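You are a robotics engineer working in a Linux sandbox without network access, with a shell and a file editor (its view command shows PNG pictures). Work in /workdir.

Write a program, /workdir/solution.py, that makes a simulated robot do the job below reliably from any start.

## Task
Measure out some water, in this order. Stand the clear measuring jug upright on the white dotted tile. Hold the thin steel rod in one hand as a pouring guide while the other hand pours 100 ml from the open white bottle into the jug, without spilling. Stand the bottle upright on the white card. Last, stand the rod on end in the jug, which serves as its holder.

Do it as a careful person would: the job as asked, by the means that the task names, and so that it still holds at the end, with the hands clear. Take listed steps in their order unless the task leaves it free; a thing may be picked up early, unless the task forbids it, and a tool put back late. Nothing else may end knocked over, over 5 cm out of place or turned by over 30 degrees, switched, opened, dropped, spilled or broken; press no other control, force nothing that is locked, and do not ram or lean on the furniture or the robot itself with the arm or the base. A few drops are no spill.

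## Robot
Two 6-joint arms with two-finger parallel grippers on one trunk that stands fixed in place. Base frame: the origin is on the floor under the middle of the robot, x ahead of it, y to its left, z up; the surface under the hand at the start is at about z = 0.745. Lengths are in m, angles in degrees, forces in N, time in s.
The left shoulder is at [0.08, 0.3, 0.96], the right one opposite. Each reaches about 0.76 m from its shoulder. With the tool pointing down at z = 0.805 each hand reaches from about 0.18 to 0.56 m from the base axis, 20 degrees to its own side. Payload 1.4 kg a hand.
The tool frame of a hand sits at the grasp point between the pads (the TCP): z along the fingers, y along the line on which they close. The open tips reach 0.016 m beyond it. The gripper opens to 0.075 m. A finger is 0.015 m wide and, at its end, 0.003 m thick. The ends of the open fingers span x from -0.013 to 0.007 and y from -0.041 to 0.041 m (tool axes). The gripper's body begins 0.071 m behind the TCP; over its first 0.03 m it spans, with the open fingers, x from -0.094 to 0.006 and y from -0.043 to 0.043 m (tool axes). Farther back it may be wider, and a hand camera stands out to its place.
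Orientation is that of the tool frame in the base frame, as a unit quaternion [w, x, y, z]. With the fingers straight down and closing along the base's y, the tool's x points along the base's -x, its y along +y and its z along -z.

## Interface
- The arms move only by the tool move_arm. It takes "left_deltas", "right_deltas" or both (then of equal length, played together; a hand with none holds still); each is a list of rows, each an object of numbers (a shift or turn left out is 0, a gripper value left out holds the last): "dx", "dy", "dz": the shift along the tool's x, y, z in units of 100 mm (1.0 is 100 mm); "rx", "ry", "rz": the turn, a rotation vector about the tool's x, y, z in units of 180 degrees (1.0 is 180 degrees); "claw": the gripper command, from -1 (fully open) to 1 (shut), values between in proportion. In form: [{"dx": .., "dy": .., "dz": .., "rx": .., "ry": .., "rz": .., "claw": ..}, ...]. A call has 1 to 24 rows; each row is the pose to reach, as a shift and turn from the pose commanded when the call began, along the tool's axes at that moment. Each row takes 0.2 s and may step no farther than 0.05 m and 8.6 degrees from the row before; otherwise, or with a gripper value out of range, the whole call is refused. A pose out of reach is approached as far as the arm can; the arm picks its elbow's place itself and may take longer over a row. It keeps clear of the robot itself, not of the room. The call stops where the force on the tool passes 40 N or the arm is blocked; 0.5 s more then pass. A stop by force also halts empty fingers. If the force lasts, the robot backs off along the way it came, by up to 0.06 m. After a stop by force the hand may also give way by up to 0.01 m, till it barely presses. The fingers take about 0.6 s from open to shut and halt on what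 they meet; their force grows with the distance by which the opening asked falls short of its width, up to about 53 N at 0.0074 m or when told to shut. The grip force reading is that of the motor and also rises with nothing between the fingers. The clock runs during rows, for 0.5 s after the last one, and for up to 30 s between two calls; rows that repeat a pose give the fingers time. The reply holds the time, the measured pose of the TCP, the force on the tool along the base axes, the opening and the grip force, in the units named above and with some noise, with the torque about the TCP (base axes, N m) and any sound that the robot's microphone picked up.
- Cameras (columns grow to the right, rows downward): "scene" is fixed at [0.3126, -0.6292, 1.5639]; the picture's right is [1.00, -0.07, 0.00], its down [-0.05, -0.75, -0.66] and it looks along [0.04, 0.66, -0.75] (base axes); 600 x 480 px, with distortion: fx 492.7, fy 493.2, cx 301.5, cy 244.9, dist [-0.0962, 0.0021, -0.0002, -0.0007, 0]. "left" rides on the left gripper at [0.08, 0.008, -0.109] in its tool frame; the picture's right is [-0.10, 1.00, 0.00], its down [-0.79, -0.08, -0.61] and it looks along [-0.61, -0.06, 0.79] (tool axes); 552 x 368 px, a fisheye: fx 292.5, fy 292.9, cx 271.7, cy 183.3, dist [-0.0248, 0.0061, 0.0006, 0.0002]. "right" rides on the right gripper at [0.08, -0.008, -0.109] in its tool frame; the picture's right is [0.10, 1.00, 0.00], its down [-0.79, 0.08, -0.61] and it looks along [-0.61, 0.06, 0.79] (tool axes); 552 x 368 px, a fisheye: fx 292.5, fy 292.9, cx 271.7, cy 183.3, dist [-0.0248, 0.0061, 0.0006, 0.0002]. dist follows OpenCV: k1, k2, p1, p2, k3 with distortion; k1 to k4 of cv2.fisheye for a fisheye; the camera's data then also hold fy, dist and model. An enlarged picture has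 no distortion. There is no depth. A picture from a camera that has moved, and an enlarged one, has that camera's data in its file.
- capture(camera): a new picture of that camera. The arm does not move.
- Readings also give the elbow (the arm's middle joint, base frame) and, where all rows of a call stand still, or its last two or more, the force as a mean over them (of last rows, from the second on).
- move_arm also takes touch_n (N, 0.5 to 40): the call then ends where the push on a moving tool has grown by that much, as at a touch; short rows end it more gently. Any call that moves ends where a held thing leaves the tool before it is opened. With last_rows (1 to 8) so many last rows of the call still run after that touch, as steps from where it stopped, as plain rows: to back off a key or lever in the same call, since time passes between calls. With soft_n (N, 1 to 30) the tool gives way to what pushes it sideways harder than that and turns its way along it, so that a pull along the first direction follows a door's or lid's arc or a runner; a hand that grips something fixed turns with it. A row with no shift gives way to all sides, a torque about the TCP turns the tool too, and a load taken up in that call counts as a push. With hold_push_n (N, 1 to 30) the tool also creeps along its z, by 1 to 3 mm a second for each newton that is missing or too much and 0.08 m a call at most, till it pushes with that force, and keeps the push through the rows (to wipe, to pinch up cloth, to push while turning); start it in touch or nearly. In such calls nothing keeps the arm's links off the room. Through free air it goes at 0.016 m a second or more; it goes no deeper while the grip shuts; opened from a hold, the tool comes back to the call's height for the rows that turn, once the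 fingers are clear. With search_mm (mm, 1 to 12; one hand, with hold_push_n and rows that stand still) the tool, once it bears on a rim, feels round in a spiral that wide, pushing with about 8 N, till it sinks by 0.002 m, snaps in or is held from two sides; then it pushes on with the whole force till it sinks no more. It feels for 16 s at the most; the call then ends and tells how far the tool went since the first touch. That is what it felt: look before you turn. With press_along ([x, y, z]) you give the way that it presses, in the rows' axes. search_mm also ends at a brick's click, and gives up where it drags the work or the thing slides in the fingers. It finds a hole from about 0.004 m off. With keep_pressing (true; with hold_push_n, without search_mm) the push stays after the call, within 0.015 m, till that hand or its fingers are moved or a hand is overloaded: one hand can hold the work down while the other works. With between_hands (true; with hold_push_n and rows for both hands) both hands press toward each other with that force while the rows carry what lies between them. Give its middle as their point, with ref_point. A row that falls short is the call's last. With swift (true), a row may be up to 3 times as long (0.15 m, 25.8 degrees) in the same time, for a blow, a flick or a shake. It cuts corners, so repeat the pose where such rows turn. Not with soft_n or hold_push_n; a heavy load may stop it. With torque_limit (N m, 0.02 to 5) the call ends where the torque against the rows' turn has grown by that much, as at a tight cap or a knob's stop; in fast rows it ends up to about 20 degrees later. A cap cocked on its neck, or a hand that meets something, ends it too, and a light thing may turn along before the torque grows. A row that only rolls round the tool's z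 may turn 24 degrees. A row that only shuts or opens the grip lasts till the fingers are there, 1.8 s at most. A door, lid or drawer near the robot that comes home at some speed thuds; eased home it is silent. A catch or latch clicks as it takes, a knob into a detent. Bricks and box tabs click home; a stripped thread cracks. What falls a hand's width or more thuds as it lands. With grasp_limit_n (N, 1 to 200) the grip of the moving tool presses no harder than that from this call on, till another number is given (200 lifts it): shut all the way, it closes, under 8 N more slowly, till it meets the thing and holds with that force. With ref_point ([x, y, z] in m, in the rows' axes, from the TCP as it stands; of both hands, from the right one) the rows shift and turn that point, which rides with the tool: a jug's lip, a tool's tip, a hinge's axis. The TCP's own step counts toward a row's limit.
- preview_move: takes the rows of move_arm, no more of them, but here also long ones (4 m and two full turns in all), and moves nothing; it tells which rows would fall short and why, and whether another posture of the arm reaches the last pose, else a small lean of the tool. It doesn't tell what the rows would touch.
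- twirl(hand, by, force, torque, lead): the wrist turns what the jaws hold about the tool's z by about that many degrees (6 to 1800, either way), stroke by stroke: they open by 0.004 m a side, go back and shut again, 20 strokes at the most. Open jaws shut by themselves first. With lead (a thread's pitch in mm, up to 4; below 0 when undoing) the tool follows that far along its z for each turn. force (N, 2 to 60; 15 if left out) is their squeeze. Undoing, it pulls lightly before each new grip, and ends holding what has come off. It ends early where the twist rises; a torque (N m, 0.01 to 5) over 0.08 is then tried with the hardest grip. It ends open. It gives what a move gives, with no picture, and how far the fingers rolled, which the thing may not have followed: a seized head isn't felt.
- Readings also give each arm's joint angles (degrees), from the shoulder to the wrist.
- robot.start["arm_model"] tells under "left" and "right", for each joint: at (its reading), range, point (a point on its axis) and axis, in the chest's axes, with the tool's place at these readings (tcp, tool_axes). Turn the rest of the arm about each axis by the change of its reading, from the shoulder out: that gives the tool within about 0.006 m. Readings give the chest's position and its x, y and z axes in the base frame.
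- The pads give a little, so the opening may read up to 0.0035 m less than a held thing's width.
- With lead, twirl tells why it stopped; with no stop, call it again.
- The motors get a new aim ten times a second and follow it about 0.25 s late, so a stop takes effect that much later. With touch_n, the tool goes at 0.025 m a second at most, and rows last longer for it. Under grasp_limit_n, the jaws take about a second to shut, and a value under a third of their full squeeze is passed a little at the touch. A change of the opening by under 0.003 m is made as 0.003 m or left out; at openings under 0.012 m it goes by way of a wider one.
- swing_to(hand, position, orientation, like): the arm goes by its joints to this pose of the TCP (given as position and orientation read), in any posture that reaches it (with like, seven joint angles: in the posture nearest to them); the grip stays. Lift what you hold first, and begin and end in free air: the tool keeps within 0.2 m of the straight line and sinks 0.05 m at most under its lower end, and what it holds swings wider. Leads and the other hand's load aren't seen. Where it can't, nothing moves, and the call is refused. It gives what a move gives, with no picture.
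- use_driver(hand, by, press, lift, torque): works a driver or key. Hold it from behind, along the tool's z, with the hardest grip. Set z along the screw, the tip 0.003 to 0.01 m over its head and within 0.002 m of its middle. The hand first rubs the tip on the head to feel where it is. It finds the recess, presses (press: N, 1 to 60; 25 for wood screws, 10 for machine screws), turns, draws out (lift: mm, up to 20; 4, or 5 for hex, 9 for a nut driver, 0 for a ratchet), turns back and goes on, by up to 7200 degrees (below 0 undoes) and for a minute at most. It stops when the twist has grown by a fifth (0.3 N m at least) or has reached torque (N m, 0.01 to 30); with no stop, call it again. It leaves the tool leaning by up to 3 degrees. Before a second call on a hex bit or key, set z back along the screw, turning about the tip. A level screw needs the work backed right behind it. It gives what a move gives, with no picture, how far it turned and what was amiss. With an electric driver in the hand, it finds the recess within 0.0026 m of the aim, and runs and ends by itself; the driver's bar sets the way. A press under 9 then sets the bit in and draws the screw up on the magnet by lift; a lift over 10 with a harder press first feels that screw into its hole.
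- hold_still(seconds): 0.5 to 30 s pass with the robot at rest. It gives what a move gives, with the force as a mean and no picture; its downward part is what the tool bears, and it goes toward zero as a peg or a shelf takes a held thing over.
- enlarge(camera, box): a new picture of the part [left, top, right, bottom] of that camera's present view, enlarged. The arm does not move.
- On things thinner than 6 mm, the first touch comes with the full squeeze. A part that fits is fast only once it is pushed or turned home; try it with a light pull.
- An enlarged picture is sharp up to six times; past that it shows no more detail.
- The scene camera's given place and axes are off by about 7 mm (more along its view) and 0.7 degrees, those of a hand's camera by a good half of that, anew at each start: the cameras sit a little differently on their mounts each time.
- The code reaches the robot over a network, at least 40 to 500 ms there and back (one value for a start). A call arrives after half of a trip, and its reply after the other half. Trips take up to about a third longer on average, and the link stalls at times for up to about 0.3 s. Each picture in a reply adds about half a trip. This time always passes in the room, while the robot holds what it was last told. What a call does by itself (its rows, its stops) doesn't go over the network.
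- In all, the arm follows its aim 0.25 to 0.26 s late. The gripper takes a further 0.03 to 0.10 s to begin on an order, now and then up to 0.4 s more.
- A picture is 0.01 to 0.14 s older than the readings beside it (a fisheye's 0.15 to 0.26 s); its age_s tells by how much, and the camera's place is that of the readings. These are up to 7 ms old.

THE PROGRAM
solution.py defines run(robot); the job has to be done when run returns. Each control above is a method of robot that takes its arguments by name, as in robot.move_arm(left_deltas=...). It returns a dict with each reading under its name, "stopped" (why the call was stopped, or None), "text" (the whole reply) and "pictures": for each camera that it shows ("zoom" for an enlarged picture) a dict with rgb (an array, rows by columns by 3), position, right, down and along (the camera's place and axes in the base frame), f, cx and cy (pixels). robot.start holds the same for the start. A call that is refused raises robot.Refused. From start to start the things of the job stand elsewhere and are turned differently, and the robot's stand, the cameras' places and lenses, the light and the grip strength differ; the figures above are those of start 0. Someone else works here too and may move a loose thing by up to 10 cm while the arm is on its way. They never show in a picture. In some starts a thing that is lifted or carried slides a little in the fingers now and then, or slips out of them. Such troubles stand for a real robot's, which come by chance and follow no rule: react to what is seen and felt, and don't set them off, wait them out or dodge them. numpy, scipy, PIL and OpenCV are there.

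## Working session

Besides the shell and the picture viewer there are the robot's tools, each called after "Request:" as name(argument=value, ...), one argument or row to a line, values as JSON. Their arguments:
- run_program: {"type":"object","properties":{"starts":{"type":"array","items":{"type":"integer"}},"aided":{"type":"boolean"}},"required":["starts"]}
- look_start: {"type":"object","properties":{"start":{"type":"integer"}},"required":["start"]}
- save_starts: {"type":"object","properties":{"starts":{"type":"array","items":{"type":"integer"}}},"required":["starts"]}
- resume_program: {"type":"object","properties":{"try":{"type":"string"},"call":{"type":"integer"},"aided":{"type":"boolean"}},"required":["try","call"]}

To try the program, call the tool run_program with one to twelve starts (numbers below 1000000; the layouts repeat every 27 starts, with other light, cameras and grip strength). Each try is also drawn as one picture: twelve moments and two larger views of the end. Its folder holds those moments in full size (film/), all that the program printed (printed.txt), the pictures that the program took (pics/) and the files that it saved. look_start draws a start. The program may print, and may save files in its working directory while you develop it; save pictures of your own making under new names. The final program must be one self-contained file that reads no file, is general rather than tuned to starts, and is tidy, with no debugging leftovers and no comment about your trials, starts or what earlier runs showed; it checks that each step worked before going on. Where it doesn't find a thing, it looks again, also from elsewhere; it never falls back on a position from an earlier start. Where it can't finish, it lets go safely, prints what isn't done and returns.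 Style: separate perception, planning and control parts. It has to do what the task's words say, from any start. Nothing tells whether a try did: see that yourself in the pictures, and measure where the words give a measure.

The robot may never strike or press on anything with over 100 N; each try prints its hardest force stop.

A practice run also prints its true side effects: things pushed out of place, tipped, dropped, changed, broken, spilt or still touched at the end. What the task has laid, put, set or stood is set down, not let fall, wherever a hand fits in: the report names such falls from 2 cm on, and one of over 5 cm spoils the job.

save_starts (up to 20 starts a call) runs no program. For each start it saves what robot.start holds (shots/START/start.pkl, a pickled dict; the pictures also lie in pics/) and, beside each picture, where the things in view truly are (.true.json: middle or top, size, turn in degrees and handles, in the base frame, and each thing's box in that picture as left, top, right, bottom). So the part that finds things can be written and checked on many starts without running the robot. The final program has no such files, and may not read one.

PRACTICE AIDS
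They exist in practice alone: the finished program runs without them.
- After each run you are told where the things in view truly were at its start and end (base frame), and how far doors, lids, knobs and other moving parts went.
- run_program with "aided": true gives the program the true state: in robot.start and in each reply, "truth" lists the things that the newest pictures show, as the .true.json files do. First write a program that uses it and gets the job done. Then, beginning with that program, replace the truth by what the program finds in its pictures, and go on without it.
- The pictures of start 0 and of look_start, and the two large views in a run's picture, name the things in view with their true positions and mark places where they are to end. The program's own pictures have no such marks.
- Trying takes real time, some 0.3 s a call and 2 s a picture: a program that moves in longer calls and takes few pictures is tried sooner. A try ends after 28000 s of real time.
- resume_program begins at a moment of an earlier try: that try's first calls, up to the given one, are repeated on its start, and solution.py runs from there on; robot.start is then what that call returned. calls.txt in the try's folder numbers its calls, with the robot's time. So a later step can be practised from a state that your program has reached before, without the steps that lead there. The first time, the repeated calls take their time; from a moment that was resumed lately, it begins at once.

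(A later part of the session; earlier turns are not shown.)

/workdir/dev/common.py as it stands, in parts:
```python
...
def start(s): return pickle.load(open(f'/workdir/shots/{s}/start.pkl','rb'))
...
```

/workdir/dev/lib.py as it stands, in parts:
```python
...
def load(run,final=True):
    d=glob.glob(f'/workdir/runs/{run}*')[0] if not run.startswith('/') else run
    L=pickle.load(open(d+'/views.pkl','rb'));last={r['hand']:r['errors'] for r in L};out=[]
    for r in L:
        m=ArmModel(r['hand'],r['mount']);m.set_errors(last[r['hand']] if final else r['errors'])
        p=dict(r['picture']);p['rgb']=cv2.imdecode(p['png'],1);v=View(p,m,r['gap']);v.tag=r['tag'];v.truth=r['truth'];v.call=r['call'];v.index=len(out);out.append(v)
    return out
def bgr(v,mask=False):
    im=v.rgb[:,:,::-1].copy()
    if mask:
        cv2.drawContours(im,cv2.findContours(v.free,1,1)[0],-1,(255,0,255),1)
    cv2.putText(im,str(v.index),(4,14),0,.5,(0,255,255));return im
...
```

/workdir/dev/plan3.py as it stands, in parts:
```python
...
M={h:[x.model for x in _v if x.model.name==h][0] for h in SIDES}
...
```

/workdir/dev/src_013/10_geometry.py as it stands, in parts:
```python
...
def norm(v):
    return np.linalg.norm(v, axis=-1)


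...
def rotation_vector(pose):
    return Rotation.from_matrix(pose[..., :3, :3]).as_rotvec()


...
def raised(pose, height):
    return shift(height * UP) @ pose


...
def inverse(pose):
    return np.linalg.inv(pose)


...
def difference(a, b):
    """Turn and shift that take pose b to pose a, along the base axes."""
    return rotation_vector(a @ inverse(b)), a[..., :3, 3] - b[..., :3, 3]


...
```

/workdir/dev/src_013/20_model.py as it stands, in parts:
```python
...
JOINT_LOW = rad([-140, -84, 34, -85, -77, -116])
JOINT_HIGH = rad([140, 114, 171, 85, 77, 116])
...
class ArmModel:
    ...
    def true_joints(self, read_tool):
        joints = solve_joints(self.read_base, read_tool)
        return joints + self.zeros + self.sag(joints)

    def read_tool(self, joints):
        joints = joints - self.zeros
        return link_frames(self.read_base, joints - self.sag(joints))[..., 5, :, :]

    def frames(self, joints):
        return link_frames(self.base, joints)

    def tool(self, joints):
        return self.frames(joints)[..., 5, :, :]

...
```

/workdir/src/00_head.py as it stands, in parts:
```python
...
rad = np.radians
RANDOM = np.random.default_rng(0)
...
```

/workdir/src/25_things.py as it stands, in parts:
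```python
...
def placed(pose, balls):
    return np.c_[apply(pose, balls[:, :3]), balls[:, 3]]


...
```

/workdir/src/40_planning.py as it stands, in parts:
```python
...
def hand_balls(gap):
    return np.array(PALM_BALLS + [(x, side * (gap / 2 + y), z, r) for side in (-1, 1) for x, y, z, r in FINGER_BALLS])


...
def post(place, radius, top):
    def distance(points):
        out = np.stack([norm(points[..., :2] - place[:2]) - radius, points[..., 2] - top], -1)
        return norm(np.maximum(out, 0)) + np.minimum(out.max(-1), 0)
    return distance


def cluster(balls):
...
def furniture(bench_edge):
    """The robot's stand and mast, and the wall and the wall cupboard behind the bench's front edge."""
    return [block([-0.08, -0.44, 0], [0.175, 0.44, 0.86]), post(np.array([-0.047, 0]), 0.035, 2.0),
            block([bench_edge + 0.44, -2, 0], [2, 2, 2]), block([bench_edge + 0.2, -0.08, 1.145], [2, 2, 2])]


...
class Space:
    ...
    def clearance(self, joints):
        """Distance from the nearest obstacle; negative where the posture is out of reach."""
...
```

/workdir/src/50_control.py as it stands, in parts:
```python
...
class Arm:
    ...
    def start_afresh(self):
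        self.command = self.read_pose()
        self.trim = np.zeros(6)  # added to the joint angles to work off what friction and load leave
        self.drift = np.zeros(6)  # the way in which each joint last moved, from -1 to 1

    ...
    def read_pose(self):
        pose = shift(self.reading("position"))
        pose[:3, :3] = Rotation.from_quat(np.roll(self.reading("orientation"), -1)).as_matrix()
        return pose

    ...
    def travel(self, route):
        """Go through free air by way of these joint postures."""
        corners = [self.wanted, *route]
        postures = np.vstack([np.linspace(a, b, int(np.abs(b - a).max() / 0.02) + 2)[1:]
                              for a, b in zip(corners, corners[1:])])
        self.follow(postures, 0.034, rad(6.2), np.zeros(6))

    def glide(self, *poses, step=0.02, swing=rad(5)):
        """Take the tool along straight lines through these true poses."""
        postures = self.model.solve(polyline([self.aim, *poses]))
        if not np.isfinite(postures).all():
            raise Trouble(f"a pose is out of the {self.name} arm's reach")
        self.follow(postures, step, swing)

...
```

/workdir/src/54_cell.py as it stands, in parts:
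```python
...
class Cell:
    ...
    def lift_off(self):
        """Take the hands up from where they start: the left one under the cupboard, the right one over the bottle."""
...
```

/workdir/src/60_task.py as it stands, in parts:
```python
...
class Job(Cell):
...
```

```bash
cd /workdir/dev && cat > m1.py <<'EOF'
from lib import *
run=sys.argv[1];L=pickle.load(open(glob.glob(f'/workdir/runs/{run}*')[0]+'/views.pkl','rb'));V=load(run,False)
for i in range(int(sys.argv[2]),int(sys.argv[3])):
    r=L[i];v=V[i];print(i,r['call'],f"t{r['t']:.0f}",r['hand'],'edge',r['edge'] and round(r['edge'],3),'tool',v.tool[:3,3].round(3),'j',np.degrees(v.model.true_joints(v.read_tool)).round(),v.fisheye is not None)
EOF
python3 m1.py 014_start0 0 42; python3 m1.py 014_start0 204 225; sed -n 45,80p ../runs/014_start0/calls.txt | tr '\n' ';'
```

```text
0 6 t8 left edge 0.19 tool [0.27  0.33  0.999] j [  7. -14. 112.  72.  -6.  27.] True
1 7 t8 right edge 0.19 tool [ 0.271 -0.331  1.   ] j [ -7. -14. 111.  72.   6. -27.] True
2 10 t11 left edge 0.272 tool [0.297 0.352 1.036] j [ 14. -23. 112.  63. -12.  37.] True
3 12 t14 left edge 0.272 tool [0.322 0.19  0.99 ] j [-18. -15. 117.  52. -20.  52.] True
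4 16 t20 right edge 0.272 tool [ 0.325 -0.344  1.04 ] j [-15. -10. 101.  69.  17. -32.] True
5 18 t22 right edge 0.272 tool [ 0.364 -0.262  1.   ] j [ -9.   5.  98.  68.  38. -35.] True
6 21 t26 right edge 0.272 tool [ 0.313 -0.277  1.013] j [  3. -17. 112.  60.   5.  -9.] True
7 22 t26 right edge 0.272 tool [ 0.313 -0.277  1.013] j [  3. -17. 112.  60.   5.  -9.] False
8 25 t30 right edge 0.272 tool [ 0.332 -0.193  1.006] j [ 21.  -1.  99.  68.  11. -37.] True
9 26 t30 right edge 0.272 tool [ 0.332 -0.193  1.006] j [ 21.  -1.  99.  68.  11. -37.] False
10 29 t37 left edge 0.272 tool [0.279 0.024 0.994] j [-47.  12.  88.  67. -20.  40.] True
11 30 t37 left edge 0.272 tool [0.279 0.024 0.994] j [-47.  12.  88.  67. -20.  40.] False
12 32 t41 left edge 0.272 tool [ 0.242 -0.134  1.052] j [-80.  35.  50.  79.  21.  79.] True
13 33 t41 left edge 0.272 tool [ 0.242 -0.134  1.053] j [-80.  35.  50.  79.  21.  79.] False
14 35 t43 left edge 0.272 tool [ 0.191 -0.066  1.014] j [-85.  13.  90.  68.  22. 104.] True
15 36 t43 left edge 0.272 tool [ 0.191 -0.066  1.014] j [-85.  13.  90.  68.  22. 104.] False
16 38 t46 left edge 0.272 tool [ 0.169 -0.048  1.014] j [-86. -12. 122.  35.  16. 110.] True
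17 40 t47 left edge 0.272 tool [ 0.169 -0.048  1.014] j [-86. -12. 122.  35.  16. 110.] True
18 42 t48 left edge 0.272 tool [ 0.169 -0.048  1.014] j [-86. -12. 122.  35.  16. 110.] True
19 44 t49 left edge 0.272 tool [ 0.169 -0.048  1.014] j [-86. -12. 122.  35.  16. 110.] False
20 47 t56 left edge 0.272 tool [ 0.206 -0.064  1.003] j [-68.  28.  63.  78.   3. -13.] True
21 48 t56 left edge 0.272 tool [ 0.206 -0.064  1.003] j [-68.  28.  63.  78.   3. -13.] False
22 50 t58 left edge 0.272 tool [0.169 0.021 1.019] j [-88.  10.  92.  78.  46. -37.] True
23 51 t58 left edge 0.272 tool [0.169 0.021 1.019] j [-88.  10.  92.  78.  46. -37.] False
24 53 t61 left edge 0.272 tool [0.194 0.002 1.   ] j [-63.  -8. 110.  47.   2. -28.] True
25 54 t61 left edge 0.272 tool [0.194 0.002 1.   ] j [-63.  -8. 110.  47.   2. -28.] False
26 56 t66 left edge 0.272 tool [0.266 0.013 0.997] j [ -37.   -7.  121.   40.  -25. -102.] True
27 57 t66 left edge 0.272 tool [0.266 0.013 0.997] j [ -37.   -7.  121.   40.  -25. -102.] False
28 59 t68 left edge 0.272 tool [ 0.277 -0.047  1.055] j [ -50.    4.   91.   59.   -4. -111.] True
29 60 t68 left edge 0.272 tool [ 0.277 -0.047  1.055] j [ -50.    4.   91.   59.   -4. -111.] False
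30 62 t70 left edge 0.272 tool [ 0.318 -0.125  1.02 ] j [ -57.   32.   58.   72.    9. -112.] True
31 63 t70 left edge 0.272 tool [ 0.318 -0.125  1.02 ] j [ -57.   32.   58.   72.    9. -112.] False
32 70 t85 left edge 0.272 tool [0.278 0.325 0.997] j [  6. -14. 112.  70.  -6.  26.] True
33 71 t85 right edge 0.272 tool [ 0.269 -0.331  0.999] j [ -7. -14. 112.  72.   5. -27.] True
34 74 t89 left edge 0.276 tool [0.303 0.239 1.001] j [ -9. -13. 112.  64. -17.  34.] True
35 76 t91 left edge 0.276 tool [0.326 0.158 1.017] j [-30.  -7. 104.  61.  -8.  51.] True
36 80 t98 right edge 0.276 tool [ 0.28  -0.258  1.042] j [  8. -18. 105.  74.  11. -32.] True
37 82 t100 right edge 0.276 tool [ 0.367 -0.165  1.014] j [ 24.  -1.  99.  58.  11. -43.] True
38 85 t105 right edge 0.276 tool [ 0.322 -0.198  0.999] j [ 28.  -5. 105.  62.  -8. -12.] True
39 86 t105 right edge 0.276 tool [ 0.322 -0.198  0.999] j [ 28.  -5. 105.  62.  -8. -12.] False
40 89 t110 left edge 0.276 tool [0.24  0.056 1.005] j [-36.  -3. 108.  55. -32.  -4.] True
41 90 t110 left edge 0.276 tool [0.24  0.056 1.005] j [-36.  -3. 108.  55. -32.  -4.] False
204 463 t686 left edge 0.24 tool [0.3   0.012 1.051] j [-33.  -4. 107.  49. -30. -90.] True
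205 467 t697 right edge 0.24 tool [-0.042 -0.036  1.124] j [ 77. -42. 134.  15.  48.  32.] True
206 469 t699 right edge 0.24 tool [-0.041 -0.035  1.125] j [ 77. -42. 134.  15.  48.  32.] True
207 470 t699 right edge 0.24 tool [-0.041 -0.035  1.125] j [ 77. -42. 134.  15.  48.  32.] False
208 472 t700 right edge 0.24 tool [-0.047 -0.033  1.124] j [ 81. -43. 133.  17.  41.  32.] True
209 473 t700 right edge 0.24 tool [-0.047 -0.033  1.124] j [ 81. -43. 133.  17.  41.  32.] False
210 475 t701 left edge 0.24 tool [ 0.324 -0.004  1.045] j [-55.  23.  60.  84.  -5.  58.] True
211 481 t709 right edge 0.24 tool [-0.045 -0.031  1.126] j [ 80. -40. 130.  21.  42.  35.] True
212 482 t709 right edge 0.24 tool [-0.045 -0.031  1.126] j [ 80. -40. 130.  21.  42.  35.] False
213 485 t714 right edge 0.24 tool [-0.135 -0.102  1.137] j [ 96. -25. 110.  57.  51.  44.] True
214 486 t714 right edge 0.24 tool [-0.135 -0.102  1.137] j [ 96. -25. 110.  57.  51.  44.] False
215 490 t719 right edge 0.24 tool [-0.179 -0.233  0.959] j [173. -64. 162.  19. -23.  35.] True
216 491 t719 right edge 0.24 tool [-0.179 -0.233  0.959] j [173. -64. 162.  19. -23.  35.] False
217 495 t724 right edge 0.24 tool [-0.17  -0.226  0.97 ] j [173. -59. 155.  27. -25.  31.] True
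218 497 t725 right edge 0.24 tool [-0.178 -0.222  0.982] j [173. -60. 155.  24. -26.  31.] True
219 504 t734 right edge 0.24 tool [-0.143 -0.193  0.933] j [154. -51. 154.  33. -16.  45.] True
220 507 t739 right edge 0.24 tool [-0.23  -0.208  0.926] j [140. -22. 149.  14.  24.  63.] True
221 511 t744 right edge 0.24 tool [-0.225 -0.335  0.904] j [172. -31. 158.  11.   9.  73.] True
222 519 t758 right edge 0.24 tool [-0.265 -0.363  0.941] j [172. -13. 136.  24.  22.  66.] True
223 522 t763 right edge 0.24 tool [-0.308 -0.207  0.914] j [158.  -6. 135.  18.   1. 103.] True
224 531 t786 right edge 0.24 tool [-0.305 -0.218  0.854] j [161.  39.  81.  71.  -2.  60.] True
45 54.8 s move_arm;46 55.6 s move_arm;47 55.7 s capture;48 55.8 s enlarge;49 58.3 s move_arm;50 58.4 s capture;51 58.5 s enlarge;52 61.3 s move_arm;53 61.4 s capture;54 61.5 s enlarge;55 66.0 s move_arm;56 66.2 s capture;57 66.3 s enlarge;58 68.2 s move_arm;59 68.3 s capture;60 68.4 s enlarge;61 70.4 s move_arm;62 70.4 s capture;63 70.6 s enlarge;64 74.0 s move_arm;65 75.1 s hold_still;66 76.4 s move_arm;67 77.5 s hold_still;68 78.7 s move_arm;69 79.8 s hold_still;70 80.9 s move_arm;71 82.0 s hold_still;72 84.0 s move_arm;73 85.2 s move_arm;74 85.2 s capture;75 85.4 s capture;76 86.6 s move_arm;77 88.7 s move_arm;78 88.8 s capture;79 91.1 s move_arm;80 91.2 s capture;
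```

```bash
cd /workdir && cp solution.py dev/solution_014.py && cat > solution.py <<'EOF'
def run(robot):
    print(robot.start['text'])
    for c in ('scene','left'):
        robot.capture(camera=c)
EOF
python3 - <<'EOF'
import pickle
s=pickle.load(open('/workdir/shots/0/start.pkl','rb'))
for j in s['arm_model']['right']['joints'] if 'joints' in s['arm_model']['right'] else s['arm_model']['right'].items(): print(j)
EOF
```

```text
('at', [0.33, 26.87, 0.0, 93.41, 60.48, 90.27, -0.3])
('range', [[-148.0, 173.0], [-88.0, 118.0], [0.0, 0.0], [2.0, 175.0], [-88.0, 88.0], [2.0, 178.0], [-118.0, 118.0]])
('point', [[0.06, -0.3, -0.0409], [0.08, -0.2999, 0.0], [0.08, -0.2999, 0.0], [0.1993, -0.2992, 0.2355], [0.4412, -0.2978, 0.1637], [0.4797, -0.2976, 0.0892], [0.4397, -0.298, 0.0545]])
('axis', [[0.0, 0.0, 1.0], [-0.0058, 1.0, 0.0], [0.0, 0.0, 0.0], [-0.0058, 1.0, 0.0], [-0.0058, 1.0, 0.0], [-0.9999, -0.0058, 0.0133], [-0.0133, -0.0048, -0.9999]])
('slides', [False, False, False, False, False, False, False])
('tcp', [0.394, -0.2991, -0.0759])
('tool_axes', [[-0.9999, -0.0109, 0.0134], [-0.011, 0.9999, -0.0046], [-0.0133, -0.0048, -0.9999]])
```

Request:
resume_program(
  try="014_start0",
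  call=64,
)

```text
start 0: the program ran to its end; ended at 74 s after 2 calls; force stops 0; side effects: wall cupboard door2 is still touched; picture: runs/015_start0/film.png
truly, at the start (base frame, m): measuring jug middle [0.571, -0.065, 0.817], turned -155.0 degrees; calibration tile middle [0.317, -0.067, 0.753], turned 104.0 degrees; extension bar middle [0.356, 0.167, 0.754], turned 127.0 degrees; water bottle middle [0.391, -0.187, 0.839], turned 163.0 degrees; index card middle [0.517, -0.262, 0.746], turned -20.0 degrees; bottle cap middle [0.58, 0.27, 0.753], turned 0.0 degrees
truly, at the end (base frame, m): measuring jug middle [0.571, -0.065, 0.817], turned -155.0 degrees; calibration tile middle [0.317, -0.067, 0.753], turned 104.0 degrees; extension bar middle [0.356, 0.167, 0.754], turned 127.0 degrees; water bottle middle [0.391, -0.187, 0.839], turned 163.0 degrees; index card middle [0.517, -0.262, 0.746], turned -20.0 degrees; bottle cap middle [0.58, 0.27, 0.753], turned 0.0 degrees; right wall cupboard door middle [0.487, 0.101, 1.449], turned to -0.0 degrees (shut 0.0, open 108.0)
truly, parts that move: right wall cupboard door turns from 0 (shut) to 108 (open) degrees: -0 at the start, -0 to -0 on the way, -0 at the end
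time: 74.0
left_position: [0.3408, 0.18, 1.0426]
left_orientation: [0.145, -0.014, 0.988, -0.055]
left_wrist_force: [0.6, -1.1, 0.6]
left_wrist_torque: [-0.02, -0.01, -0.02]
left_finger_gap: 0.0749
left_grip_force: 0.0
left_joint angles: [20.1, 1.1, 0.0, 88.9, 72.1, 90.0, 21.7]
left_elbow: [0.083, 0.2909, 1.224]
right_position: [0.2708, -0.3314, 1.0013]
right_orientation: [0.109, -0.171, 0.979, 0.016]
right_wrist_force: [-0.1, 0.6, 0.4]
right_wrist_torque: [-0.03, -0.01, 0.01]
right_finger_gap: 0.0749
right_grip_force: 0.0
right_joint angles: [-7.3, -14.5, 0.0, 111.4, 71.8, 84.6, -26.7]
right_elbow: [0.0139, -0.2939, 1.2162]
left joints allow a turn about the tool's z of: [150.0, -100.0]
the left forearm leant on something, up to 20 N
chest position: [0.0, -0.0001, 0.9601]
chest axes: [[1.0, 0.0, 0.0], [0.0, 1.0, 0.0], [0.0, 0.0, 1.0]]
stops so far: 1
stopped in row 14 (left hand): the arm was blocked (forearm on something outside); the commanded pose is now the measured one
```

```bash
cd /workdir/dev && python3 m1.py 014_start21 154 182; sed -n 462,468p ../runs/014_start0/calls.txt | tr '\n' ';'; echo; cut -c1-200 ../runs/014_start21/printed.txt | head -60
```

```text
154 353 t719 right edge 0.292 tool [ 0.635 -0.315  0.93 ] j [  -9.   41.   73.   36.   39. -101.] False
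155 355 t726 right edge 0.292 tool [ 0.596 -0.213  0.932] j [ 2. 52. 47. 58. 19. 20.] True
156 356 t726 right edge 0.292 tool [ 0.596 -0.213  0.932] j [ 2. 52. 47. 58. 19. 20.] False
157 358 t730 right edge 0.292 tool [ 0.479 -0.229  0.935] j [-0. 43. 60. 76. 25. -1.] True
158 359 t730 right edge 0.292 tool [ 0.479 -0.229  0.935] j [-0. 43. 60. 75. 25. -1.] False
159 362 t742 right edge 0.292 tool [ 0.362 -0.096  0.9  ] j [ 60.  25. 118.  37. -52. -80.] True
160 363 t742 right edge 0.292 tool [ 0.362 -0.096  0.9  ] j [ 60.  25. 118.  37. -52. -80.] False
161 368 t762 right edge 0.292 tool [ 0.438 -0.253  0.961] j [ 2. 24. 80. 67.  6. 20.] True
162 369 t762 right edge 0.292 tool [ 0.438 -0.253  0.961] j [ 2. 24. 80. 67.  6. 20.] False
163 371 t768 right edge 0.292 tool [ 0.514 -0.261  0.916] j [-14.  51.  64.  82.  40.  97.] True
164 372 t768 right edge 0.292 tool [ 0.514 -0.261  0.916] j [-14.  51.  64.  82.  40.  97.] False
165 377 t784 right edge 0.292 tool [ 0.455 -0.221  0.962] j [-1. 30. 77. 66. 28.  8.] True
166 378 t784 right edge 0.292 tool [ 0.455 -0.221  0.962] j [-1. 30. 77. 66. 28.  8.] False
167 382 t795 right edge 0.292 tool [ 0.457 -0.219  0.995] j [ 12.  10.  94.  48.   6. -37.] True
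168 383 t795 right edge 0.292 tool [ 0.457 -0.219  0.995] j [ 12.  10.  94.  48.   6. -37.] False
169 386 t809 right edge 0.292 tool [ 0.34  -0.1    0.891] j [ 62.  39. 101.  64. -50. -51.] True
170 387 t809 right edge 0.292 tool [ 0.34  -0.1    0.891] j [ 62.  39. 101.  64. -50. -51.] False
171 389 t814 right edge 0.292 tool [ 0.332 -0.16   0.883] j [ 50.   4. 135.  28. -29. -69.] True
172 390 t814 right edge 0.292 tool [ 0.332 -0.16   0.883] j [ 50.   4. 135.  28. -29. -69.] False
173 392 t822 left edge 0.292 tool [ 0.4   -0.075  1.045] j [ -42.   14.   91.   32.   -2. -105.] True
174 396 t830 right edge 0.292 tool [ 0.483 -0.207  0.967] j [ 10.  27.  75.  62.  16. -39.] True
175 397 t830 right edge 0.292 tool [ 0.483 -0.207  0.967] j [ 10.  27.  75.  62.  16. -39.] False
176 400 t841 right edge 0.292 tool [ 0.34  -0.104  0.925] j [ 63.  18. 120.  43. -50. -76.] True
177 401 t841 right edge 0.292 tool [ 0.34  -0.104  0.925] j [ 63.  18. 120.  43. -50. -76.] False
178 403 t846 right edge 0.292 tool [ 0.332 -0.163  0.895] j [ 48.  -7. 144.  17. -25. -69.] True
179 405 t848 right edge 0.292 tool [ 0.332 -0.163  0.895] j [ 48.  -7. 144.  17. -25. -69.] True
180 406 t848 right edge 0.292 tool [ 0.332 -0.163  0.895] j [ 48.  -7. 144.  17. -25. -69.] False
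181 408 t855 left edge 0.292 tool [ 0.4   -0.075  1.045] j [ -42.   14.   91.   33.   -2. -105.] True
462 682.1 s capture;463 682.3 s enlarge;464 684.5 s move_arm;465 684.6 s capture;466 684.8 s enlarge;467 686.5 s move_arm;468 686.6 s capture;
[85 t149 v47] calibrate 20 1.6 0.8
[85 t149 v47] tile [0.0008 0.0026 0.    ] err [0. 0. 8.] yaw 113/113 tilt 0.0/0
[85 t149 v47] find bottle 26 0.63 err [-2.  0.  0.] yaw 0/-161 tilt 0.0/0
[85 t149 v47] find card 26 0.80 err [-2. -0.  1.] yaw 133/-47 tilt 0.0/0
[85 t149 v47] find rod 26 0.37 err [-168.  205.   -2.] yaw -89/80 tilt 91.6/0
[85 t149 v47] find jug 26 0.33 err [2. 8. 1.] yaw 0/-48 tilt 0.0/0
[85 t149 v47]   turn 0.06 err [-3. -3.  1.] yaw -47/-48 tilt 0.0/0
[85 t149 v47] == done get_bearings
[98 t204 v54] find jug 6 0.38 err [-0. -1.  1.] yaw -47/-48 tilt 0.0/0
[98 t204 v54]   turn 0.30 err [-1. -1.  1.] yaw -51/-48 tilt 0.0/0
[100 t210 v54] grip left (0.035,) 0.0351 0.0 [-5.1, -0.8, 1.1]
[103 t219 v55] find jug 1 0.22 err [ 43. -65.   1.] yaw 0/-48 tilt 0.0/0
[103 t219 v55] still there jug True
[108 t229 v55] grip left (0, 200) 0.0067 56.0 [-4.2, -0.5, 0.6]
[110 t231 v56] in hand jug 0.24 change [-0.2  1.   0. ] [ 0.4 -0.1  0.2] err [ 3. -5. -0.] yaw -52/-53 tilt 2.5/4
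[114 t241 v58] tile [0.0008 0.0026 0.    ] err [-0.  1.  8.] yaw 107/107 tilt 0.0/0
Trouble in standing the jug on the tile: the tile has been moved.
[116 t247 v58] grip left (0,) 0.0067 56.1 [-2.3, 4.3, -1.5]
[121 t253 v60] tile [0.0008 0.0026 0.    ] err [-0.  0.  8.] yaw 107/107 tilt 0.0/0
[123 t258 v61] in hand jug 0.33 change [ 1.3  0.8 -3.7] [2.1 0.6 1.6] err [-0. -2.  2.] yaw 4/6 tilt 3.3/1
[132 t275 v61] grip left (0.035,) 0.0345 0.1 [-2.0, 4.1, 1.6]
[142 t293 v67] find jug 6 0.41 err [ 1. -5.  1.] yaw 7/27 tilt 0.0/0
[142 t293 v67]   turn 0.05 err [-0. -1.  1.] yaw 27/27 tilt 0.0/0
[143 t300 v67] == done stand_jug
[149 t308 v71] find rod 4 0.46 err [-20.   9.  -2.] yaw 80/80 tilt 91.6/0
[155 t320 v75] find rod 4 0.48 err [-5.  0. -2.] yaw 83/80 tilt 91.6/0
[156 t325 v75] grip left (0.03,) 0.0296 0.0 [-6.0, 3.9, 0.0]
[158 t329 v76] find rod 1 0.46 err [ 2.  0. -2.] yaw 82/80 tilt 91.6/0
[158 t329 v76] still there rod True
[162 t339 v76] grip left (0, 1.5) 0.011 2.1 [-0.5, 0.1, 1.8]
[165 t348 v76] grip left (0,) 0.0101 50.4 [-4.6, -2.4, 0.2]
[167 t350 v77] in hand rod 0.49 change [-4.6 -0.3 -0.1] [-0.5 -2.   0. ] err [-0.  4.  2.] yaw 83/82 tilt 50.3/39
[167 t350 v77] == done take_rod
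[173 t363 v81] find card 4 0.76 err [-0. -3.  1.] yaw 132/-47 tilt 0.0/0
[179 t374 v85] find bottle 4 0.66 err [-1. -2.  0.] yaw 0/-161 tilt 0.0/0
[180 t379 v85] grip right (0.075,) 0.0751 0.1 [-0.1, 0.8, 1.2]
[183 t387 v86] find bottle 1 0.45 err [2. 2. 0.] yaw 0/-161 tilt 0.0/0
[183 t387 v86] still there bottle True
[188 t397 v86] grip right (0, 200) 0.067 56.0 [1.6, -0.6, 1.5]
[190 t399 v87] in hand bottle 0.30 change [1.4 1.3 1.1] [-0.3 -1.5  0.6] err [-2. -1. -0.] yaw -0/-161 tilt 2.7/4
[190 t399 v87] == done take_bottle
[190 t399 v87] pour bearing 120 back -0.012 slant 42 bottle 116.0 -0.9
[193 t412 v88] find jug 1 0.40 err [1. 2. 1.] yaw 27/27 tilt 0.0/0
[193 t412 v88] still there jug True
[195 t417 v89] in hand bottle 0.24 change [-0.7  0.2  0.8] [-0.  -0.6  0. ] err [-0. -0.  1.] yaw 119/-101 tilt 1.6/4
[196 t417 v90] in hand rod 0.45 change [1.6 1.6 0. ] [-0.6  0.7 -0. ] err [-2.  3.  4.] yaw 137/139 tilt 40.0/101
[201 t427 v90] == done line_up
[208 t439 v92] in hand bottle 0.25 change [-0.1 -0.7  0.4] [ 0.2 -0.7 -0.4] err [-2. -2.  3.] yaw 120/-115 tilt 49.8/52
[209 t439 v93] gauge usable 31
[212 t448 v94] level tilt 65.8 0.6 ml ['1.2/0.006']
[215 t454 v95] level tilt 71.5 0.4 ml ['1.5/0.007']
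[218 t460 v96] level tilt 75.0 -0.7 ml ['-0.1/0.008']
[221 t465 v97] level tilt 77.3 0.0 ml ['0.9/0.008']
[224 t471 v98] level tilt 79.4 -4.1 ml ['-3.7/0.011']
[227 t476 v99] level tilt 81.2 -3.9 ml ['-3.9/0.010']
[230 t482 v100] level tilt 83.1 -4.3 ml ['-4.3/0.007']
[233 t487 v101] level tilt 84.9 -4.3 ml ['-4.4/0.011']
[250 t520 v109] level tilt 86.8 32.4 ml ['36.6/0.220', '30.6/0.091', '29.8/0.047', '32.6/0.053', '33.1/0.021', '33.4/0.025', '31.5/0.020', '30.7/0.016']
[263 t545 v115] level tilt 88.7 57.1 ml ['74.5/0.330', '60.4/0.039', '57.7/0.013', '57.7/0.018', '56.1/0.021', '56.3/0.021']
[280 t577 v123] level tilt 90.1 85.7 ml ['76.3/0.052', '81.3/0.069', '86.5/0.039', '87.7/0.041', '84.8/0.021', '89.4/0.018', '85.2/0.015', '86.0/0.018']
```

Request:
resume_program(
  try="014_start0",
  call=466,
)

```text
start 0: the program ran to its end; ended at 684 s after 2 calls; force stops 0; side effects: none; picture: runs/016_start0/film.png
truly, at the start (base frame, m): measuring jug middle [0.571, -0.065, 0.817], turned -155.0 degrees; calibration tile middle [0.317, -0.067, 0.753], turned 104.0 degrees; extension bar middle [0.356, 0.167, 0.754], turned 127.0 degrees; water bottle middle [0.391, -0.187, 0.839], turned 163.0 degrees; index card middle [0.517, -0.262, 0.746], turned -20.0 degrees; bottle cap middle [0.58, 0.27, 0.753], turned 0.0 degrees
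truly, at the end (base frame, m): measuring jug middle [0.319, -0.055, 0.833], turned -179.0 degrees; calibration tile middle [0.316, -0.067, 0.753], turned 104.0 degrees; extension bar middle [0.38, 0.243, 0.751], turned 95.0 degrees; water bottle middle [0.515, -0.265, 0.841], turned -157.0 degrees; index card middle [0.517, -0.262, 0.746], turned -20.0 degrees; right wall cupboard door middle [0.487, 0.101, 1.449], turned to -0.0 degrees (shut 0.0, open 108.0)
truly, parts that move: right wall cupboard door turns from 0 (shut) to 108 (open) degrees: -0 at the start, -0 to -0 on the way, -0 at the end
1.43 times; it has an f, cx and cy of its own
```

```bash
cd /workdir && cat > exp/e8.py <<'EOF'


def run(robot):
    import pickle
    job=Job(robot);job.lift_off();job.scene.bench_edge=0.39;out=[]
    for arm in job.arms[::-1]:
        space=job.space(arm,high=True);start=arm.joints
        P=RANDOM.uniform(JOINT_LOW,JOINT_HIGH,(6000,6));P=P[space.clearance(P)>0.03]
        n=0
        for goal in P:
            J=np.linspace(start,goal,25)[1:]
            if space.clearance(J).min()<0.02: continue
            part=arm.model.read_tool(J);steps=inverse(arm.command)@part
            values=np.c_[steps[:,:3,3]*10,rotation_vector(steps)/math.pi]
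            rows=[dict(zip(("dx","dy","dz","rx","ry","rz"),map(float,row))) for row in values]
            try: t=robot.preview_move(**{arm.name+'_deltas':rows})['text']
            except robot.Refused as e: t='REFUSED '+str(e)
            out.append((arm.name,J,t));n+=1
            if n>=(150 if arm is job.right else 60): break
    pickle.dump(out,open('prev.pkl','wb'))
    print(out[0][2])
EOF
cat src/[0-6]*.py exp/e8.py > solution.py
```

```text
(no output)
```

Request:
run_program(
  starts=[8],
  aided=true,
)

```text
start 8: the program ran to its end; ended at 43 s after 215 calls; force stops 0; side effects: none; picture: runs/017_start8/film.png
truly, at the start (base frame, m): measuring jug middle [0.68, 0.06, 0.817], turned 169.0 degrees; calibration tile middle [0.472, -0.094, 0.753], turned -154.0 degrees; extension bar middle [0.469, 0.243, 0.754], turned 145.0 degrees; water bottle middle [0.511, -0.276, 0.839], turned -1.0 degrees; index card middle [0.755, -0.203, 0.746], turned 10.0 degrees; bottle cap middle [0.73, 0.27, 0.753], turned 0.0 degrees
truly, at the end (base frame, m): measuring jug middle [0.68, 0.06, 0.817], turned 169.0 degrees; calibration tile middle [0.472, -0.094, 0.753], turned -154.0 degrees; extension bar middle [0.469, 0.243, 0.754], turned 145.0 degrees; water bottle middle [0.511, -0.276, 0.839], turned -1.0 degrees; index card middle [0.755, -0.203, 0.746], turned 10.0 degrees
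every row is in reach
```

```bash
cd /workdir/dev && python3 - <<'EOF'
from lib import *
L=pickle.load(open('/workdir/runs/017_start8/prev.pkl','rb'))
print(len(L),sum(t=='every row is in reach' for _,_,t in L))
for h,J,t in L:
    if t!='every row is in reach': print(h,np.degrees(J[-1]).round(),t[:260].replace('\n',' | '))
EOF
```

```text
210 176
right [-137.  -12.   45.   26.  -35.   47.] right hand would fall short: row 19 (row 19: the arm can't take that pose from this posture; short by 0.041 m and 308.0 degrees; another posture of the arm reaches the last pose)
right [-114.   31.   61.   52.   -2.  113.] right hand would fall short: row 18 (row 18: joint 4 at its end (1 is at the shoulder); short by 0.031 m and 265.0 degrees; another posture of the arm reaches the last pose)
right [  6.   0.  40. -52.  69. -78.] right hand would fall short: row 20 (row 20: the arm is stretched; short by 0.035 m and 326.0 degrees; another posture of the arm reaches the last pose)
right [-137.   12.   59.   80.   61.  107.] right hand would fall short: row 18 (row 18: joint 4 at its end (1 is at the shoulder); short by 0.035 m and 334.0 degrees; another posture of the arm reaches the last pose)
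right [ 61.  -5. 102. -51.  66. -70.] right hand would fall short: row 22 (row 22: the arm can't take that pose from this posture; short by 0.026 m and 266.0 degrees; another posture of the arm reaches the last pose)
right [-105.   38.   71.  -20.  -50.   61.] right hand would fall short: row 20 (row 20: the arm is stretched; short by 0.037 m and 269.0 degrees; another posture of the arm reaches the last pose)
right [-90.  69.  36.  11. -48.  62.] right hand would fall short: row 23 (row 23: the arm is stretched; short by 0.037 m and 279.0 degrees; another posture of the arm reaches the last pose)
right [-118.   -8.   57.  -20.  -75.   76.] right hand would fall short: row 16 (row 16: the arm can't take that pose from this posture; short by 0.042 m and 286.0 degrees; another posture of the arm reaches the last pose)
right [-60.  68.  36. -63. -37.  86.] right hand would fall short: row 21 (row 21: the arm is stretched; short by 0.028 m and 302.0 degrees; another posture of the arm reaches the last pose)
right [-139.   18.   85.   65.  -26.   38.] right hand would fall short: row 22 (row 22: joint 6 at its end (1 is at the shoulder); short by 0.022 m and 209.0 degrees; another posture of the arm reaches the last pose)
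right [-127.   46.   36.  -76.  -73.   17.] right hand would fall short: row 17 (row 17: the arm is stretched; short by 0.047 m and 286.0 degrees; another posture of the arm reaches the last pose)
right [ 71.  18.  37. -47. -45.  91.] right hand would fall short: row 24 (row 24: the arm is stretched; short by 0.025 m and 317.0 degrees; another posture of the arm reaches the last pose)
right [-71. -39. 120. -65. -44.  96.] right hand would fall short: row 19 (row 19: the arm can't take that pose from this posture; short by 0.031 m and 266.0 degrees; another posture of the arm reaches the last pose)
right [ -9. -12. 106. -80.  69. -67.] right hand would fall short: row 24 (row 24: the arm can't take that pose from this posture; short by 0.016 m and 269.0 degrees; another posture of the arm reaches the last pose)
right [-91.  19.  64.  26. -30. 115.] right hand would fall short: row 19 (row 19: the arm can't take that pose from this posture; short by 0.032 m and 278.0 degrees; another posture of the arm reaches the last pose)
right [-78.   3. 110.  41. -46.  85.] right hand would fall short: row 23, 24 (row 23: joint 4 at its end (1 is at the shoulder); short by 0.013 m and 175.0 degrees; another posture of the arm reaches the last pose)
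right [-77. -13.  70. -65. -30. 115.] right hand would fall short: row 18 (row 18: the arm is stretched; short by 0.041 m and 299.0 degrees; another posture of the arm reaches the last pose)
right [-125.    1.  113.   64.   53.   69.] right hand would fall short: row 21, 22, 23, 24 (row 21: joint 4 at its end (1 is at the shoulder); short by 0.022 m and 295.0 degrees; another posture of the arm reaches the last pose)
right [-44.   3.  89. -80. -39. 103.] right hand would fall short: row 20 (row 20: the arm is stretched; short by 0.028 m and 281.0 degrees; another posture of the arm reaches the last pose)
right [-13. -13.  61. -37. -55.  22.] right hand would fall short: row 24 (row 24: the arm is stretched; short by 0.029 m and 321.0 degrees; another posture of the arm reaches the last pose)
right [-138.  -43.  121.  -33.  -47.   61.] right hand would fall short: row 17 (row 17: joint 4 at its end (1 is at the shoulder); short by 0.034 m and 260.0 degrees; another posture of the arm reaches the last pose)
right [-106.  -16.  110.    4.  -56.   77.] right hand would fall short: row 19 (row 19: joint 4 at its end (1 is at the shoulder); short by 0.025 m and 235.0 degrees; another posture of the arm reaches the last pose)
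right [-78.  59.  39. -81. -24.  11.] right hand would fall short: row 24 (row 24: the arm is stretched; short by 0.03 m and 281.0 degrees; another posture of the arm reaches the last pose)
right [-105.  -20.   78.   85.  -22.   57.] right hand would fall short: row 24 (row 24: joint 4 at its end (1 is at the shoulder); short by 0.018 m and 284.0 degrees; another posture of the arm reaches the last pose)
right [-46. -32. 164. -85. -46. 112.] right hand would fall short: row 20 (row 20: joint 4 at its end (1 is at the shoulder); short by 0.019 m and 228.0 degrees; another posture of the arm reaches the last pose)
right [-118.   45.   91.  -38.  -58.  103.] right hand would fall short: row 17 (row 17: the arm can't take that pose from this posture; short by 0.035 m and 232.0 degrees; another posture of the arm reaches the last pose)
left [103.  77.  57. -76.  30. -32.] left hand would fall short: row 23 (row 23: the arm is stretched; short by 0.041 m and 276.0 degrees; another posture of the arm reaches the last pose)
left [124.  39.  64. -20.  77. -49.] left hand would fall short: row 18 (row 18: the arm can't take that pose from this posture; short by 0.038 m and 253.0 degrees; another posture of the arm reaches the last pose)
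left [136.  35.  44. -82.  57. -82.] left hand would fall short: row 15 (row 15: the arm is stretched; short by 0.054 m and 294.0 degrees; another posture of the arm reaches the last pose)
left [102.   7.  80. -65.  31.  -5.] left hand would fall short: row 23 (row 23: the arm is stretched; short by 0.034 m and 284.0 degrees; another posture of the arm reaches the last pose)
left [ 94. -27.  83.  52.  57. -28.] left hand would fall short: row 24 (row 24: joint 4 at its end (1 is at the shoulder); short by 0.022 m and 275.0 degrees; another posture of the arm reaches the last pose)
left [ 54.  -3. 130. -71.  63. -61.] left hand would fall short: row 22 (row 22: joint 4 at its end (1 is at the shoulder); short by 0.017 m and 230.0 degrees; another posture of the arm reaches the last pose)
left [ 139.   25.   34.   -1.   76. -105.] left hand would fall short: row 14 (row 14: the arm can't take that pose from this posture; short by 0.049 m and 282.0 degrees; another posture of the arm reaches the last pose)
left [104.  43.  50. -44.  40. -75.] left hand would fall short: row 19 (row 19: the arm is stretched; short by 0.044 m and 300.0 degrees; another posture of the arm reaches the last pose)
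```

```bash
cd /workdir && sed -n 467,482p runs/014_start0/calls.txt | tr '\n' ';'; cd dev; python3 - <<'EOF'
from lib import *
V=load('014_start0',False)
ims=[cv2.resize(bgr(V[i]),(414,276)) for i in (204,205,208,210,211,213)]
cv2.imwrite('/tmp/m.png',np.vstack([np.hstack(ims[:3]),np.hstack(ims[3:])]))
L=pickle.load(open('/workdir/runs/014_start0/views.pkl','rb'))
for i in (203,204,205,206,208): print(i,{k:(v[0],v[2][:3,3].round(3)) for k,v in L[i]['held'].items()},V[i].read_tool[:3,3])
EOF
```

```text
467 686.5 s move_arm;468 686.6 s capture;469 692.4 s move_arm;470 694.4 s move_arm;471 697.4 s move_arm;472 697.5 s capture;473 698.6 s hold_still;474 698.7 s capture;475 698.8 s enlarge;476 700.0 s move_arm;477 700.1 s capture;478 700.2 s enlarge;479 701.4 s move_arm;480 701.5 s capture;481 704.9 s move_arm;482 705.9 s move_arm;203 {'left': ('rod', array([0.3  , 0.012, 1.051])), 'right': (None, array([ 0.053, -0.143,  0.968]))} [ 0.0657 -0.1537  0.9684]
204 {'left': ('rod', array([0.3  , 0.012, 1.051])), 'right': (None, array([ 0.053, -0.145,  0.967]))} [ 0.2952 -0.0018  1.07  ]
205 {'left': ('rod', array([ 0.324, -0.004,  1.046])), 'right': (None, array([-0.042, -0.036,  1.123]))} [-0.0187 -0.0398  1.1185]
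206 {'left': ('rod', array([ 0.324, -0.004,  1.046])), 'right': (None, array([-0.041, -0.035,  1.124]))} [-0.018  -0.0389  1.1189]
208 {'left': ('rod', array([ 0.324, -0.004,  1.046])), 'right': (None, array([-0.047, -0.034,  1.124]))} [-0.0235 -0.0379  1.1178]
```

View /tmp/m.png

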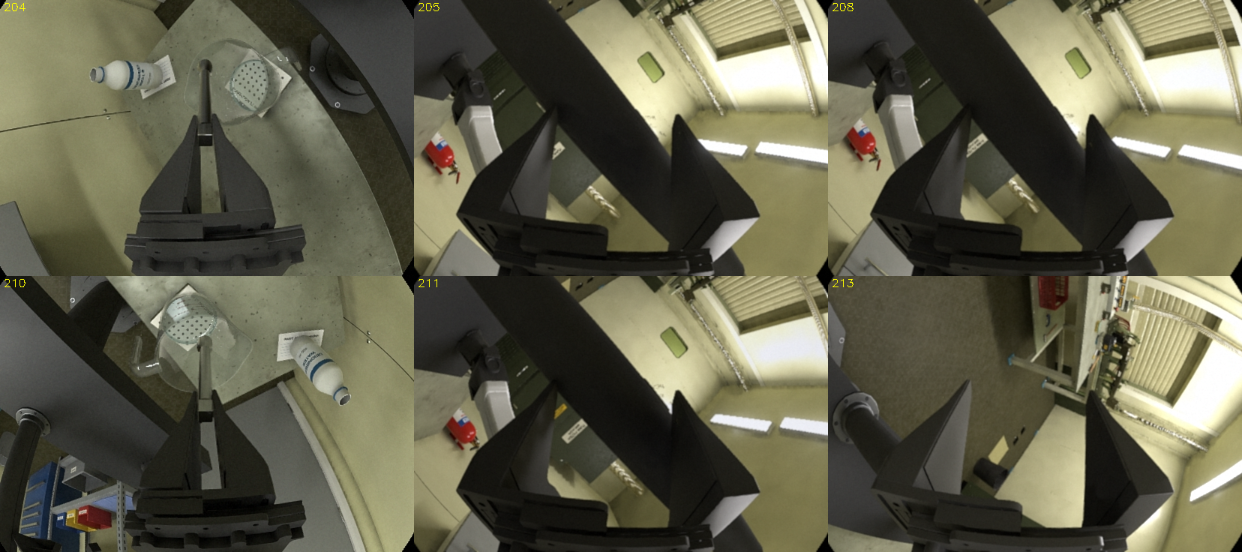

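```bash
cd /workdir/dev; python3 m1.py 014_start0 196 205; sed -n 455,467p ../runs/014_start0/calls.txt | tr '\n' ';'
```

```text
196 450 t674 right edge 0.24 tool [ 0.379 -0.247  0.889] j [ 15.  15. 111.  44.  -0. -55.] True
197 451 t674 right edge 0.24 tool [ 0.379 -0.247  0.889] j [ 15.  15. 111.  44.  -0. -55.] False
198 453 t677 right edge 0.24 tool [ 0.301 -0.107  0.992] j [ 35.  -1. 105.  55.  14. -46.] True
199 454 t677 right edge 0.24 tool [ 0.3   -0.107  0.992] j [ 35.  -1. 105.  55.  14. -46.] False
200 457 t682 right edge 0.24 tool [ 0.151 -0.111  0.939] j [ 56.   2. 114.  70.  14. -36.] True
201 458 t682 right edge 0.24 tool [ 0.151 -0.111  0.939] j [ 56.   2. 114.  70.  14. -36.] False
202 460 t684 right edge 0.24 tool [ 0.053 -0.143  0.969] j [ 50. -29. 135.  66.  34.  -2.] True
203 461 t684 right edge 0.24 tool [ 0.053 -0.143  0.969] j [ 50. -29. 135.  66.  34.  -2.] False
204 463 t686 left edge 0.24 tool [0.3   0.012 1.051] j [-33.  -4. 107.  49. -30. -90.] True
455 673.6 s capture;456 673.7 s enlarge;457 676.8 s move_arm;458 676.8 s capture;459 677.0 s enlarge;460 679.9 s move_arm;461 682.1 s move_arm;462 682.1 s capture;463 682.3 s enlarge;464 684.5 s move_arm;465 684.6 s capture;466 684.8 s enlarge;467 686.5 s move_arm;
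```

```bash
cd /workdir && cat > exp/e8.py <<'EOF'


def run(robot):
    job=Job(robot);job.lift_off();job.scene.bench_edge=0.39;arm=job.right
    _c=robot.move_arm
    def mv(**k):
        r=_c(**k);t=[l for l in r['text'].split('\n') if not l.startswith(('left_','right_','chest','time','stops so'))]
        print('   ',[k for k in r if not k.startswith(('left_','right_','chest'))] if not hasattr(mv,'x') else '',t,r['right_joint angles']);mv.x=1;return r
    class R:
        Refused=robot.Refused
        def __getattr__(s,n): return mv if n=='move_arm' else getattr(robot,n)
    job.link.robot=R()
    home=arm.joints
    for goal in ([50,-29,135,66,34,-2],[50,-29,145,76,34,-2],[0,-20,150,60,0,0],[0,-30,160,70,0,0],[60,-10,135,56,20,0],[75,-42,134,15,48,32]):
        print('goal',goal)
        try:
            arm.travel([rad(goal)]);print('  dev',[x.round(3) for x in difference(arm.command,arm.read_pose())])
            if norm(difference(arm.command,arm.read_pose())[1])>.03: arm.start_afresh()
            arm.travel([home]);print('  back dev',[x.round(3) for x in difference(arm.command,arm.read_pose())])
            if norm(difference(arm.command,arm.read_pose())[1])>.03:
                arm.start_afresh();arm.glide(raised(arm.aim,.03));arm.start_afresh();arm.travel([home]);print('  back2 dev',[x.round(3) for x in difference(arm.command,arm.read_pose())]);arm.start_afresh()
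        except Trouble as t: print(t)
EOF
cat src/[0-6]*.py exp/e8.py > solution.py; cd dev; cat > s1.py <<'EOF'
from plan3 import *
def selfd(m,j,gap=.075):
    f=m.frames(rad(j));hb=placed(f[5],hand_balls(gap));up=placed(f[1],np.array([(0,0,z,.038) for z in (0,.05,.1,.16,.22)]))
    base=post(m.base[:3,3],.05,.99)
    return (cluster(up)(hb[:,:3])-hb[:,3]).min().round(3),(base(hb[:,:3])-hb[:,3]).min().round(3),(furniture(.39)[0](hb[:,:3])-hb[:,3]).min().round(3),(furniture(.39)[1](hb[:,:3])-hb[:,3]).min().round(3)
for g in ([50,-29,135,66,34,-2],[50,-29,145,76,34,-2],[0,-20,150,60,0,0],[0,-30,160,70,0,0],[60,-10,135,56,20,0],[-7,-14,112,72,6,-27]): print(g,selfd(M['right'],g))
EOF
python3 s1.py
```

```text
[50, -29, 135, 66, 34, -2] (np.float64(-0.001), np.float64(0.037), np.float64(0.067), np.float64(0.107))
[50, -29, 145, 76, 34, -2] (np.float64(-0.036), np.float64(-0.001), np.float64(0.042), np.float64(0.119))
[0, -20, 150, 60, 0, 0] (np.float64(-0.057), np.float64(-0.01), np.float64(-0.009), np.float64(0.262))
[0, -30, 160, 70, 0, 0] (np.float64(-0.033), np.float64(-0.041), np.float64(-0.01), np.float64(0.226))
[60, -10, 135, 56, 20, 0] (np.float64(0.003), np.float64(0.012), np.float64(0.009), np.float64(0.104))
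[-7, -14, 112, 72, 6, -27] (np.float64(0.074), np.float64(0.108), np.float64(0.144), np.float64(0.356))
```

Request:
run_program(
  starts=[8],
  aided=true,
)

```text
start 8: the program ran to its end; ended at 41 s after 17 calls; force stops 0; side effects: none; picture: runs/018_start8/film.png
truly, at the start (base frame, m): measuring jug middle [0.68, 0.06, 0.817], turned 169.0 degrees; calibration tile middle [0.472, -0.094, 0.753], turned -154.0 degrees; extension bar middle [0.469, 0.243, 0.754], turned 145.0 degrees; water bottle middle [0.511, -0.276, 0.839], turned -1.0 degrees; index card middle [0.755, -0.203, 0.746], turned 10.0 degrees; bottle cap middle [0.73, 0.27, 0.753], turned 0.0 degrees
truly, at the end (base frame, m): measuring jug middle [0.68, 0.06, 0.817], turned 169.0 degrees; calibration tile middle [0.472, -0.094, 0.753], turned -154.0 degrees; extension bar middle [0.469, 0.243, 0.754], turned 145.0 degrees; water bottle middle [0.511, -0.276, 0.839], turned -1.0 degrees; index card middle [0.755, -0.203, 0.746], turned 10.0 degrees
t by 0.027 m and 5.0 degrees)", "right joints allow a turn about the tool's z of: [0.0, -90.0]"] [28.7, -24.5, 0.0, 132.4, 75.0, 66.3, -11.3]
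  dev [array([-0.022,  0.291,  0.203]), array([-0.105, -0.006, -0.015])]
     ["right joints allow a turn about the tool's z of: [160.0, -90.0]"] [-6.5, -13.9, 0.0, 112.0, 71.6, 84.7, -25.8]
  back dev [array([-0.006, -0.028, -0.002]), array([ 0.004, -0.005,  0.006])]
goal [0, -20, 150, 60, 0, 0]
     ["right hand out of reach, approached as far as the arm can: row 5 (row 5: the arm would meet the robot's body; short by 0.029 m and 4.0 degrees)", "right joints allow a turn about the tool's z of: [0.0, -90.0]"] [-2.2, -17.8, 0.0, 135.4, 64.5, 87.9, -9.8]
  dev [array([-0.056,  0.13 , -0.129]), array([-0.06 ,  0.006, -0.045])]
     ["right joints allow a turn about the tool's z of: [160.0, -90.0]"] [-7.4, -14.8, 0.0, 111.8, 71.5, 84.7, -26.5]
  back dev [array([0.009, 0.   , 0.005]), array([0.002, 0.001, 0.002])]
goal [0, -30, 160, 70, 0, 0]
     ["right hand out of reach, approached as far as the arm can: row 5 (row 5: the arm would meet the robot's body; short by 0.017 m and 3.0 degrees)", "right joints allow a turn about the tool's z of: [0.0, -30.0]"] [-3.6, -23.0, 0.0, 135.9, 71.0, 87.6, -13.0]
  dev [array([-0.087,  0.278, -0.151]), array([-0.115,  0.009, -0.06 ])]
     ["right joints allow a turn about the tool's z of: [160.0, -90.0]"] [-6.9, -14.8, 0.0, 111.8, 71.3, 84.9, -26.0]
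  back dev [array([0.012, 0.005, 0.005]), array([ 0.001, -0.   ,  0.002])]
goal [60, -10, 135, 56, 20, 0]
     ["right joints allow a turn about the tool's z of: [110.0, -130.0]"] [60.2, -9.7, 0.0, 135.4, 54.8, 70.4, 0.4]
  dev [array([0.004, 0.015, 0.001]), array([-0.003, -0.   ,  0.003])]
     ["right joints allow a turn about the tool's z of: [160.0, -90.0]"] [-6.6, -15.4, 0.0, 112.4, 70.7, 84.8, -26.1]
  back dev [array([ 0.   ,  0.002, -0.005]), array([-0.   , -0.003,  0.005])]
goal [75, -42, 134, 15, 48, 32]
     ["right hand out of reach, approached as far as the arm can: row 17 (row 17: the arm would meet the robot's body; short by 0.018 m and 4.0 degrees)", "right joints allow a turn about the tool's z of: [90.0, -150.0]"] [70.4, -40.9, 0.0, 133.2, 17.7, 44.8, 28.1]
  dev [array([0.043, 0.055, 0.121]), array([-0.032, -0.011,  0.014])]
     ["right joints allow a turn about the tool's z of: [160.0, -90.0]"] [-6.2, -14.9, 0.0, 112.2, 71.4, 84.4, -25.9]
  back dev [array([-0.007, -0.001, -0.011]), array([ 0.002, -0.007,  0.003])]
```

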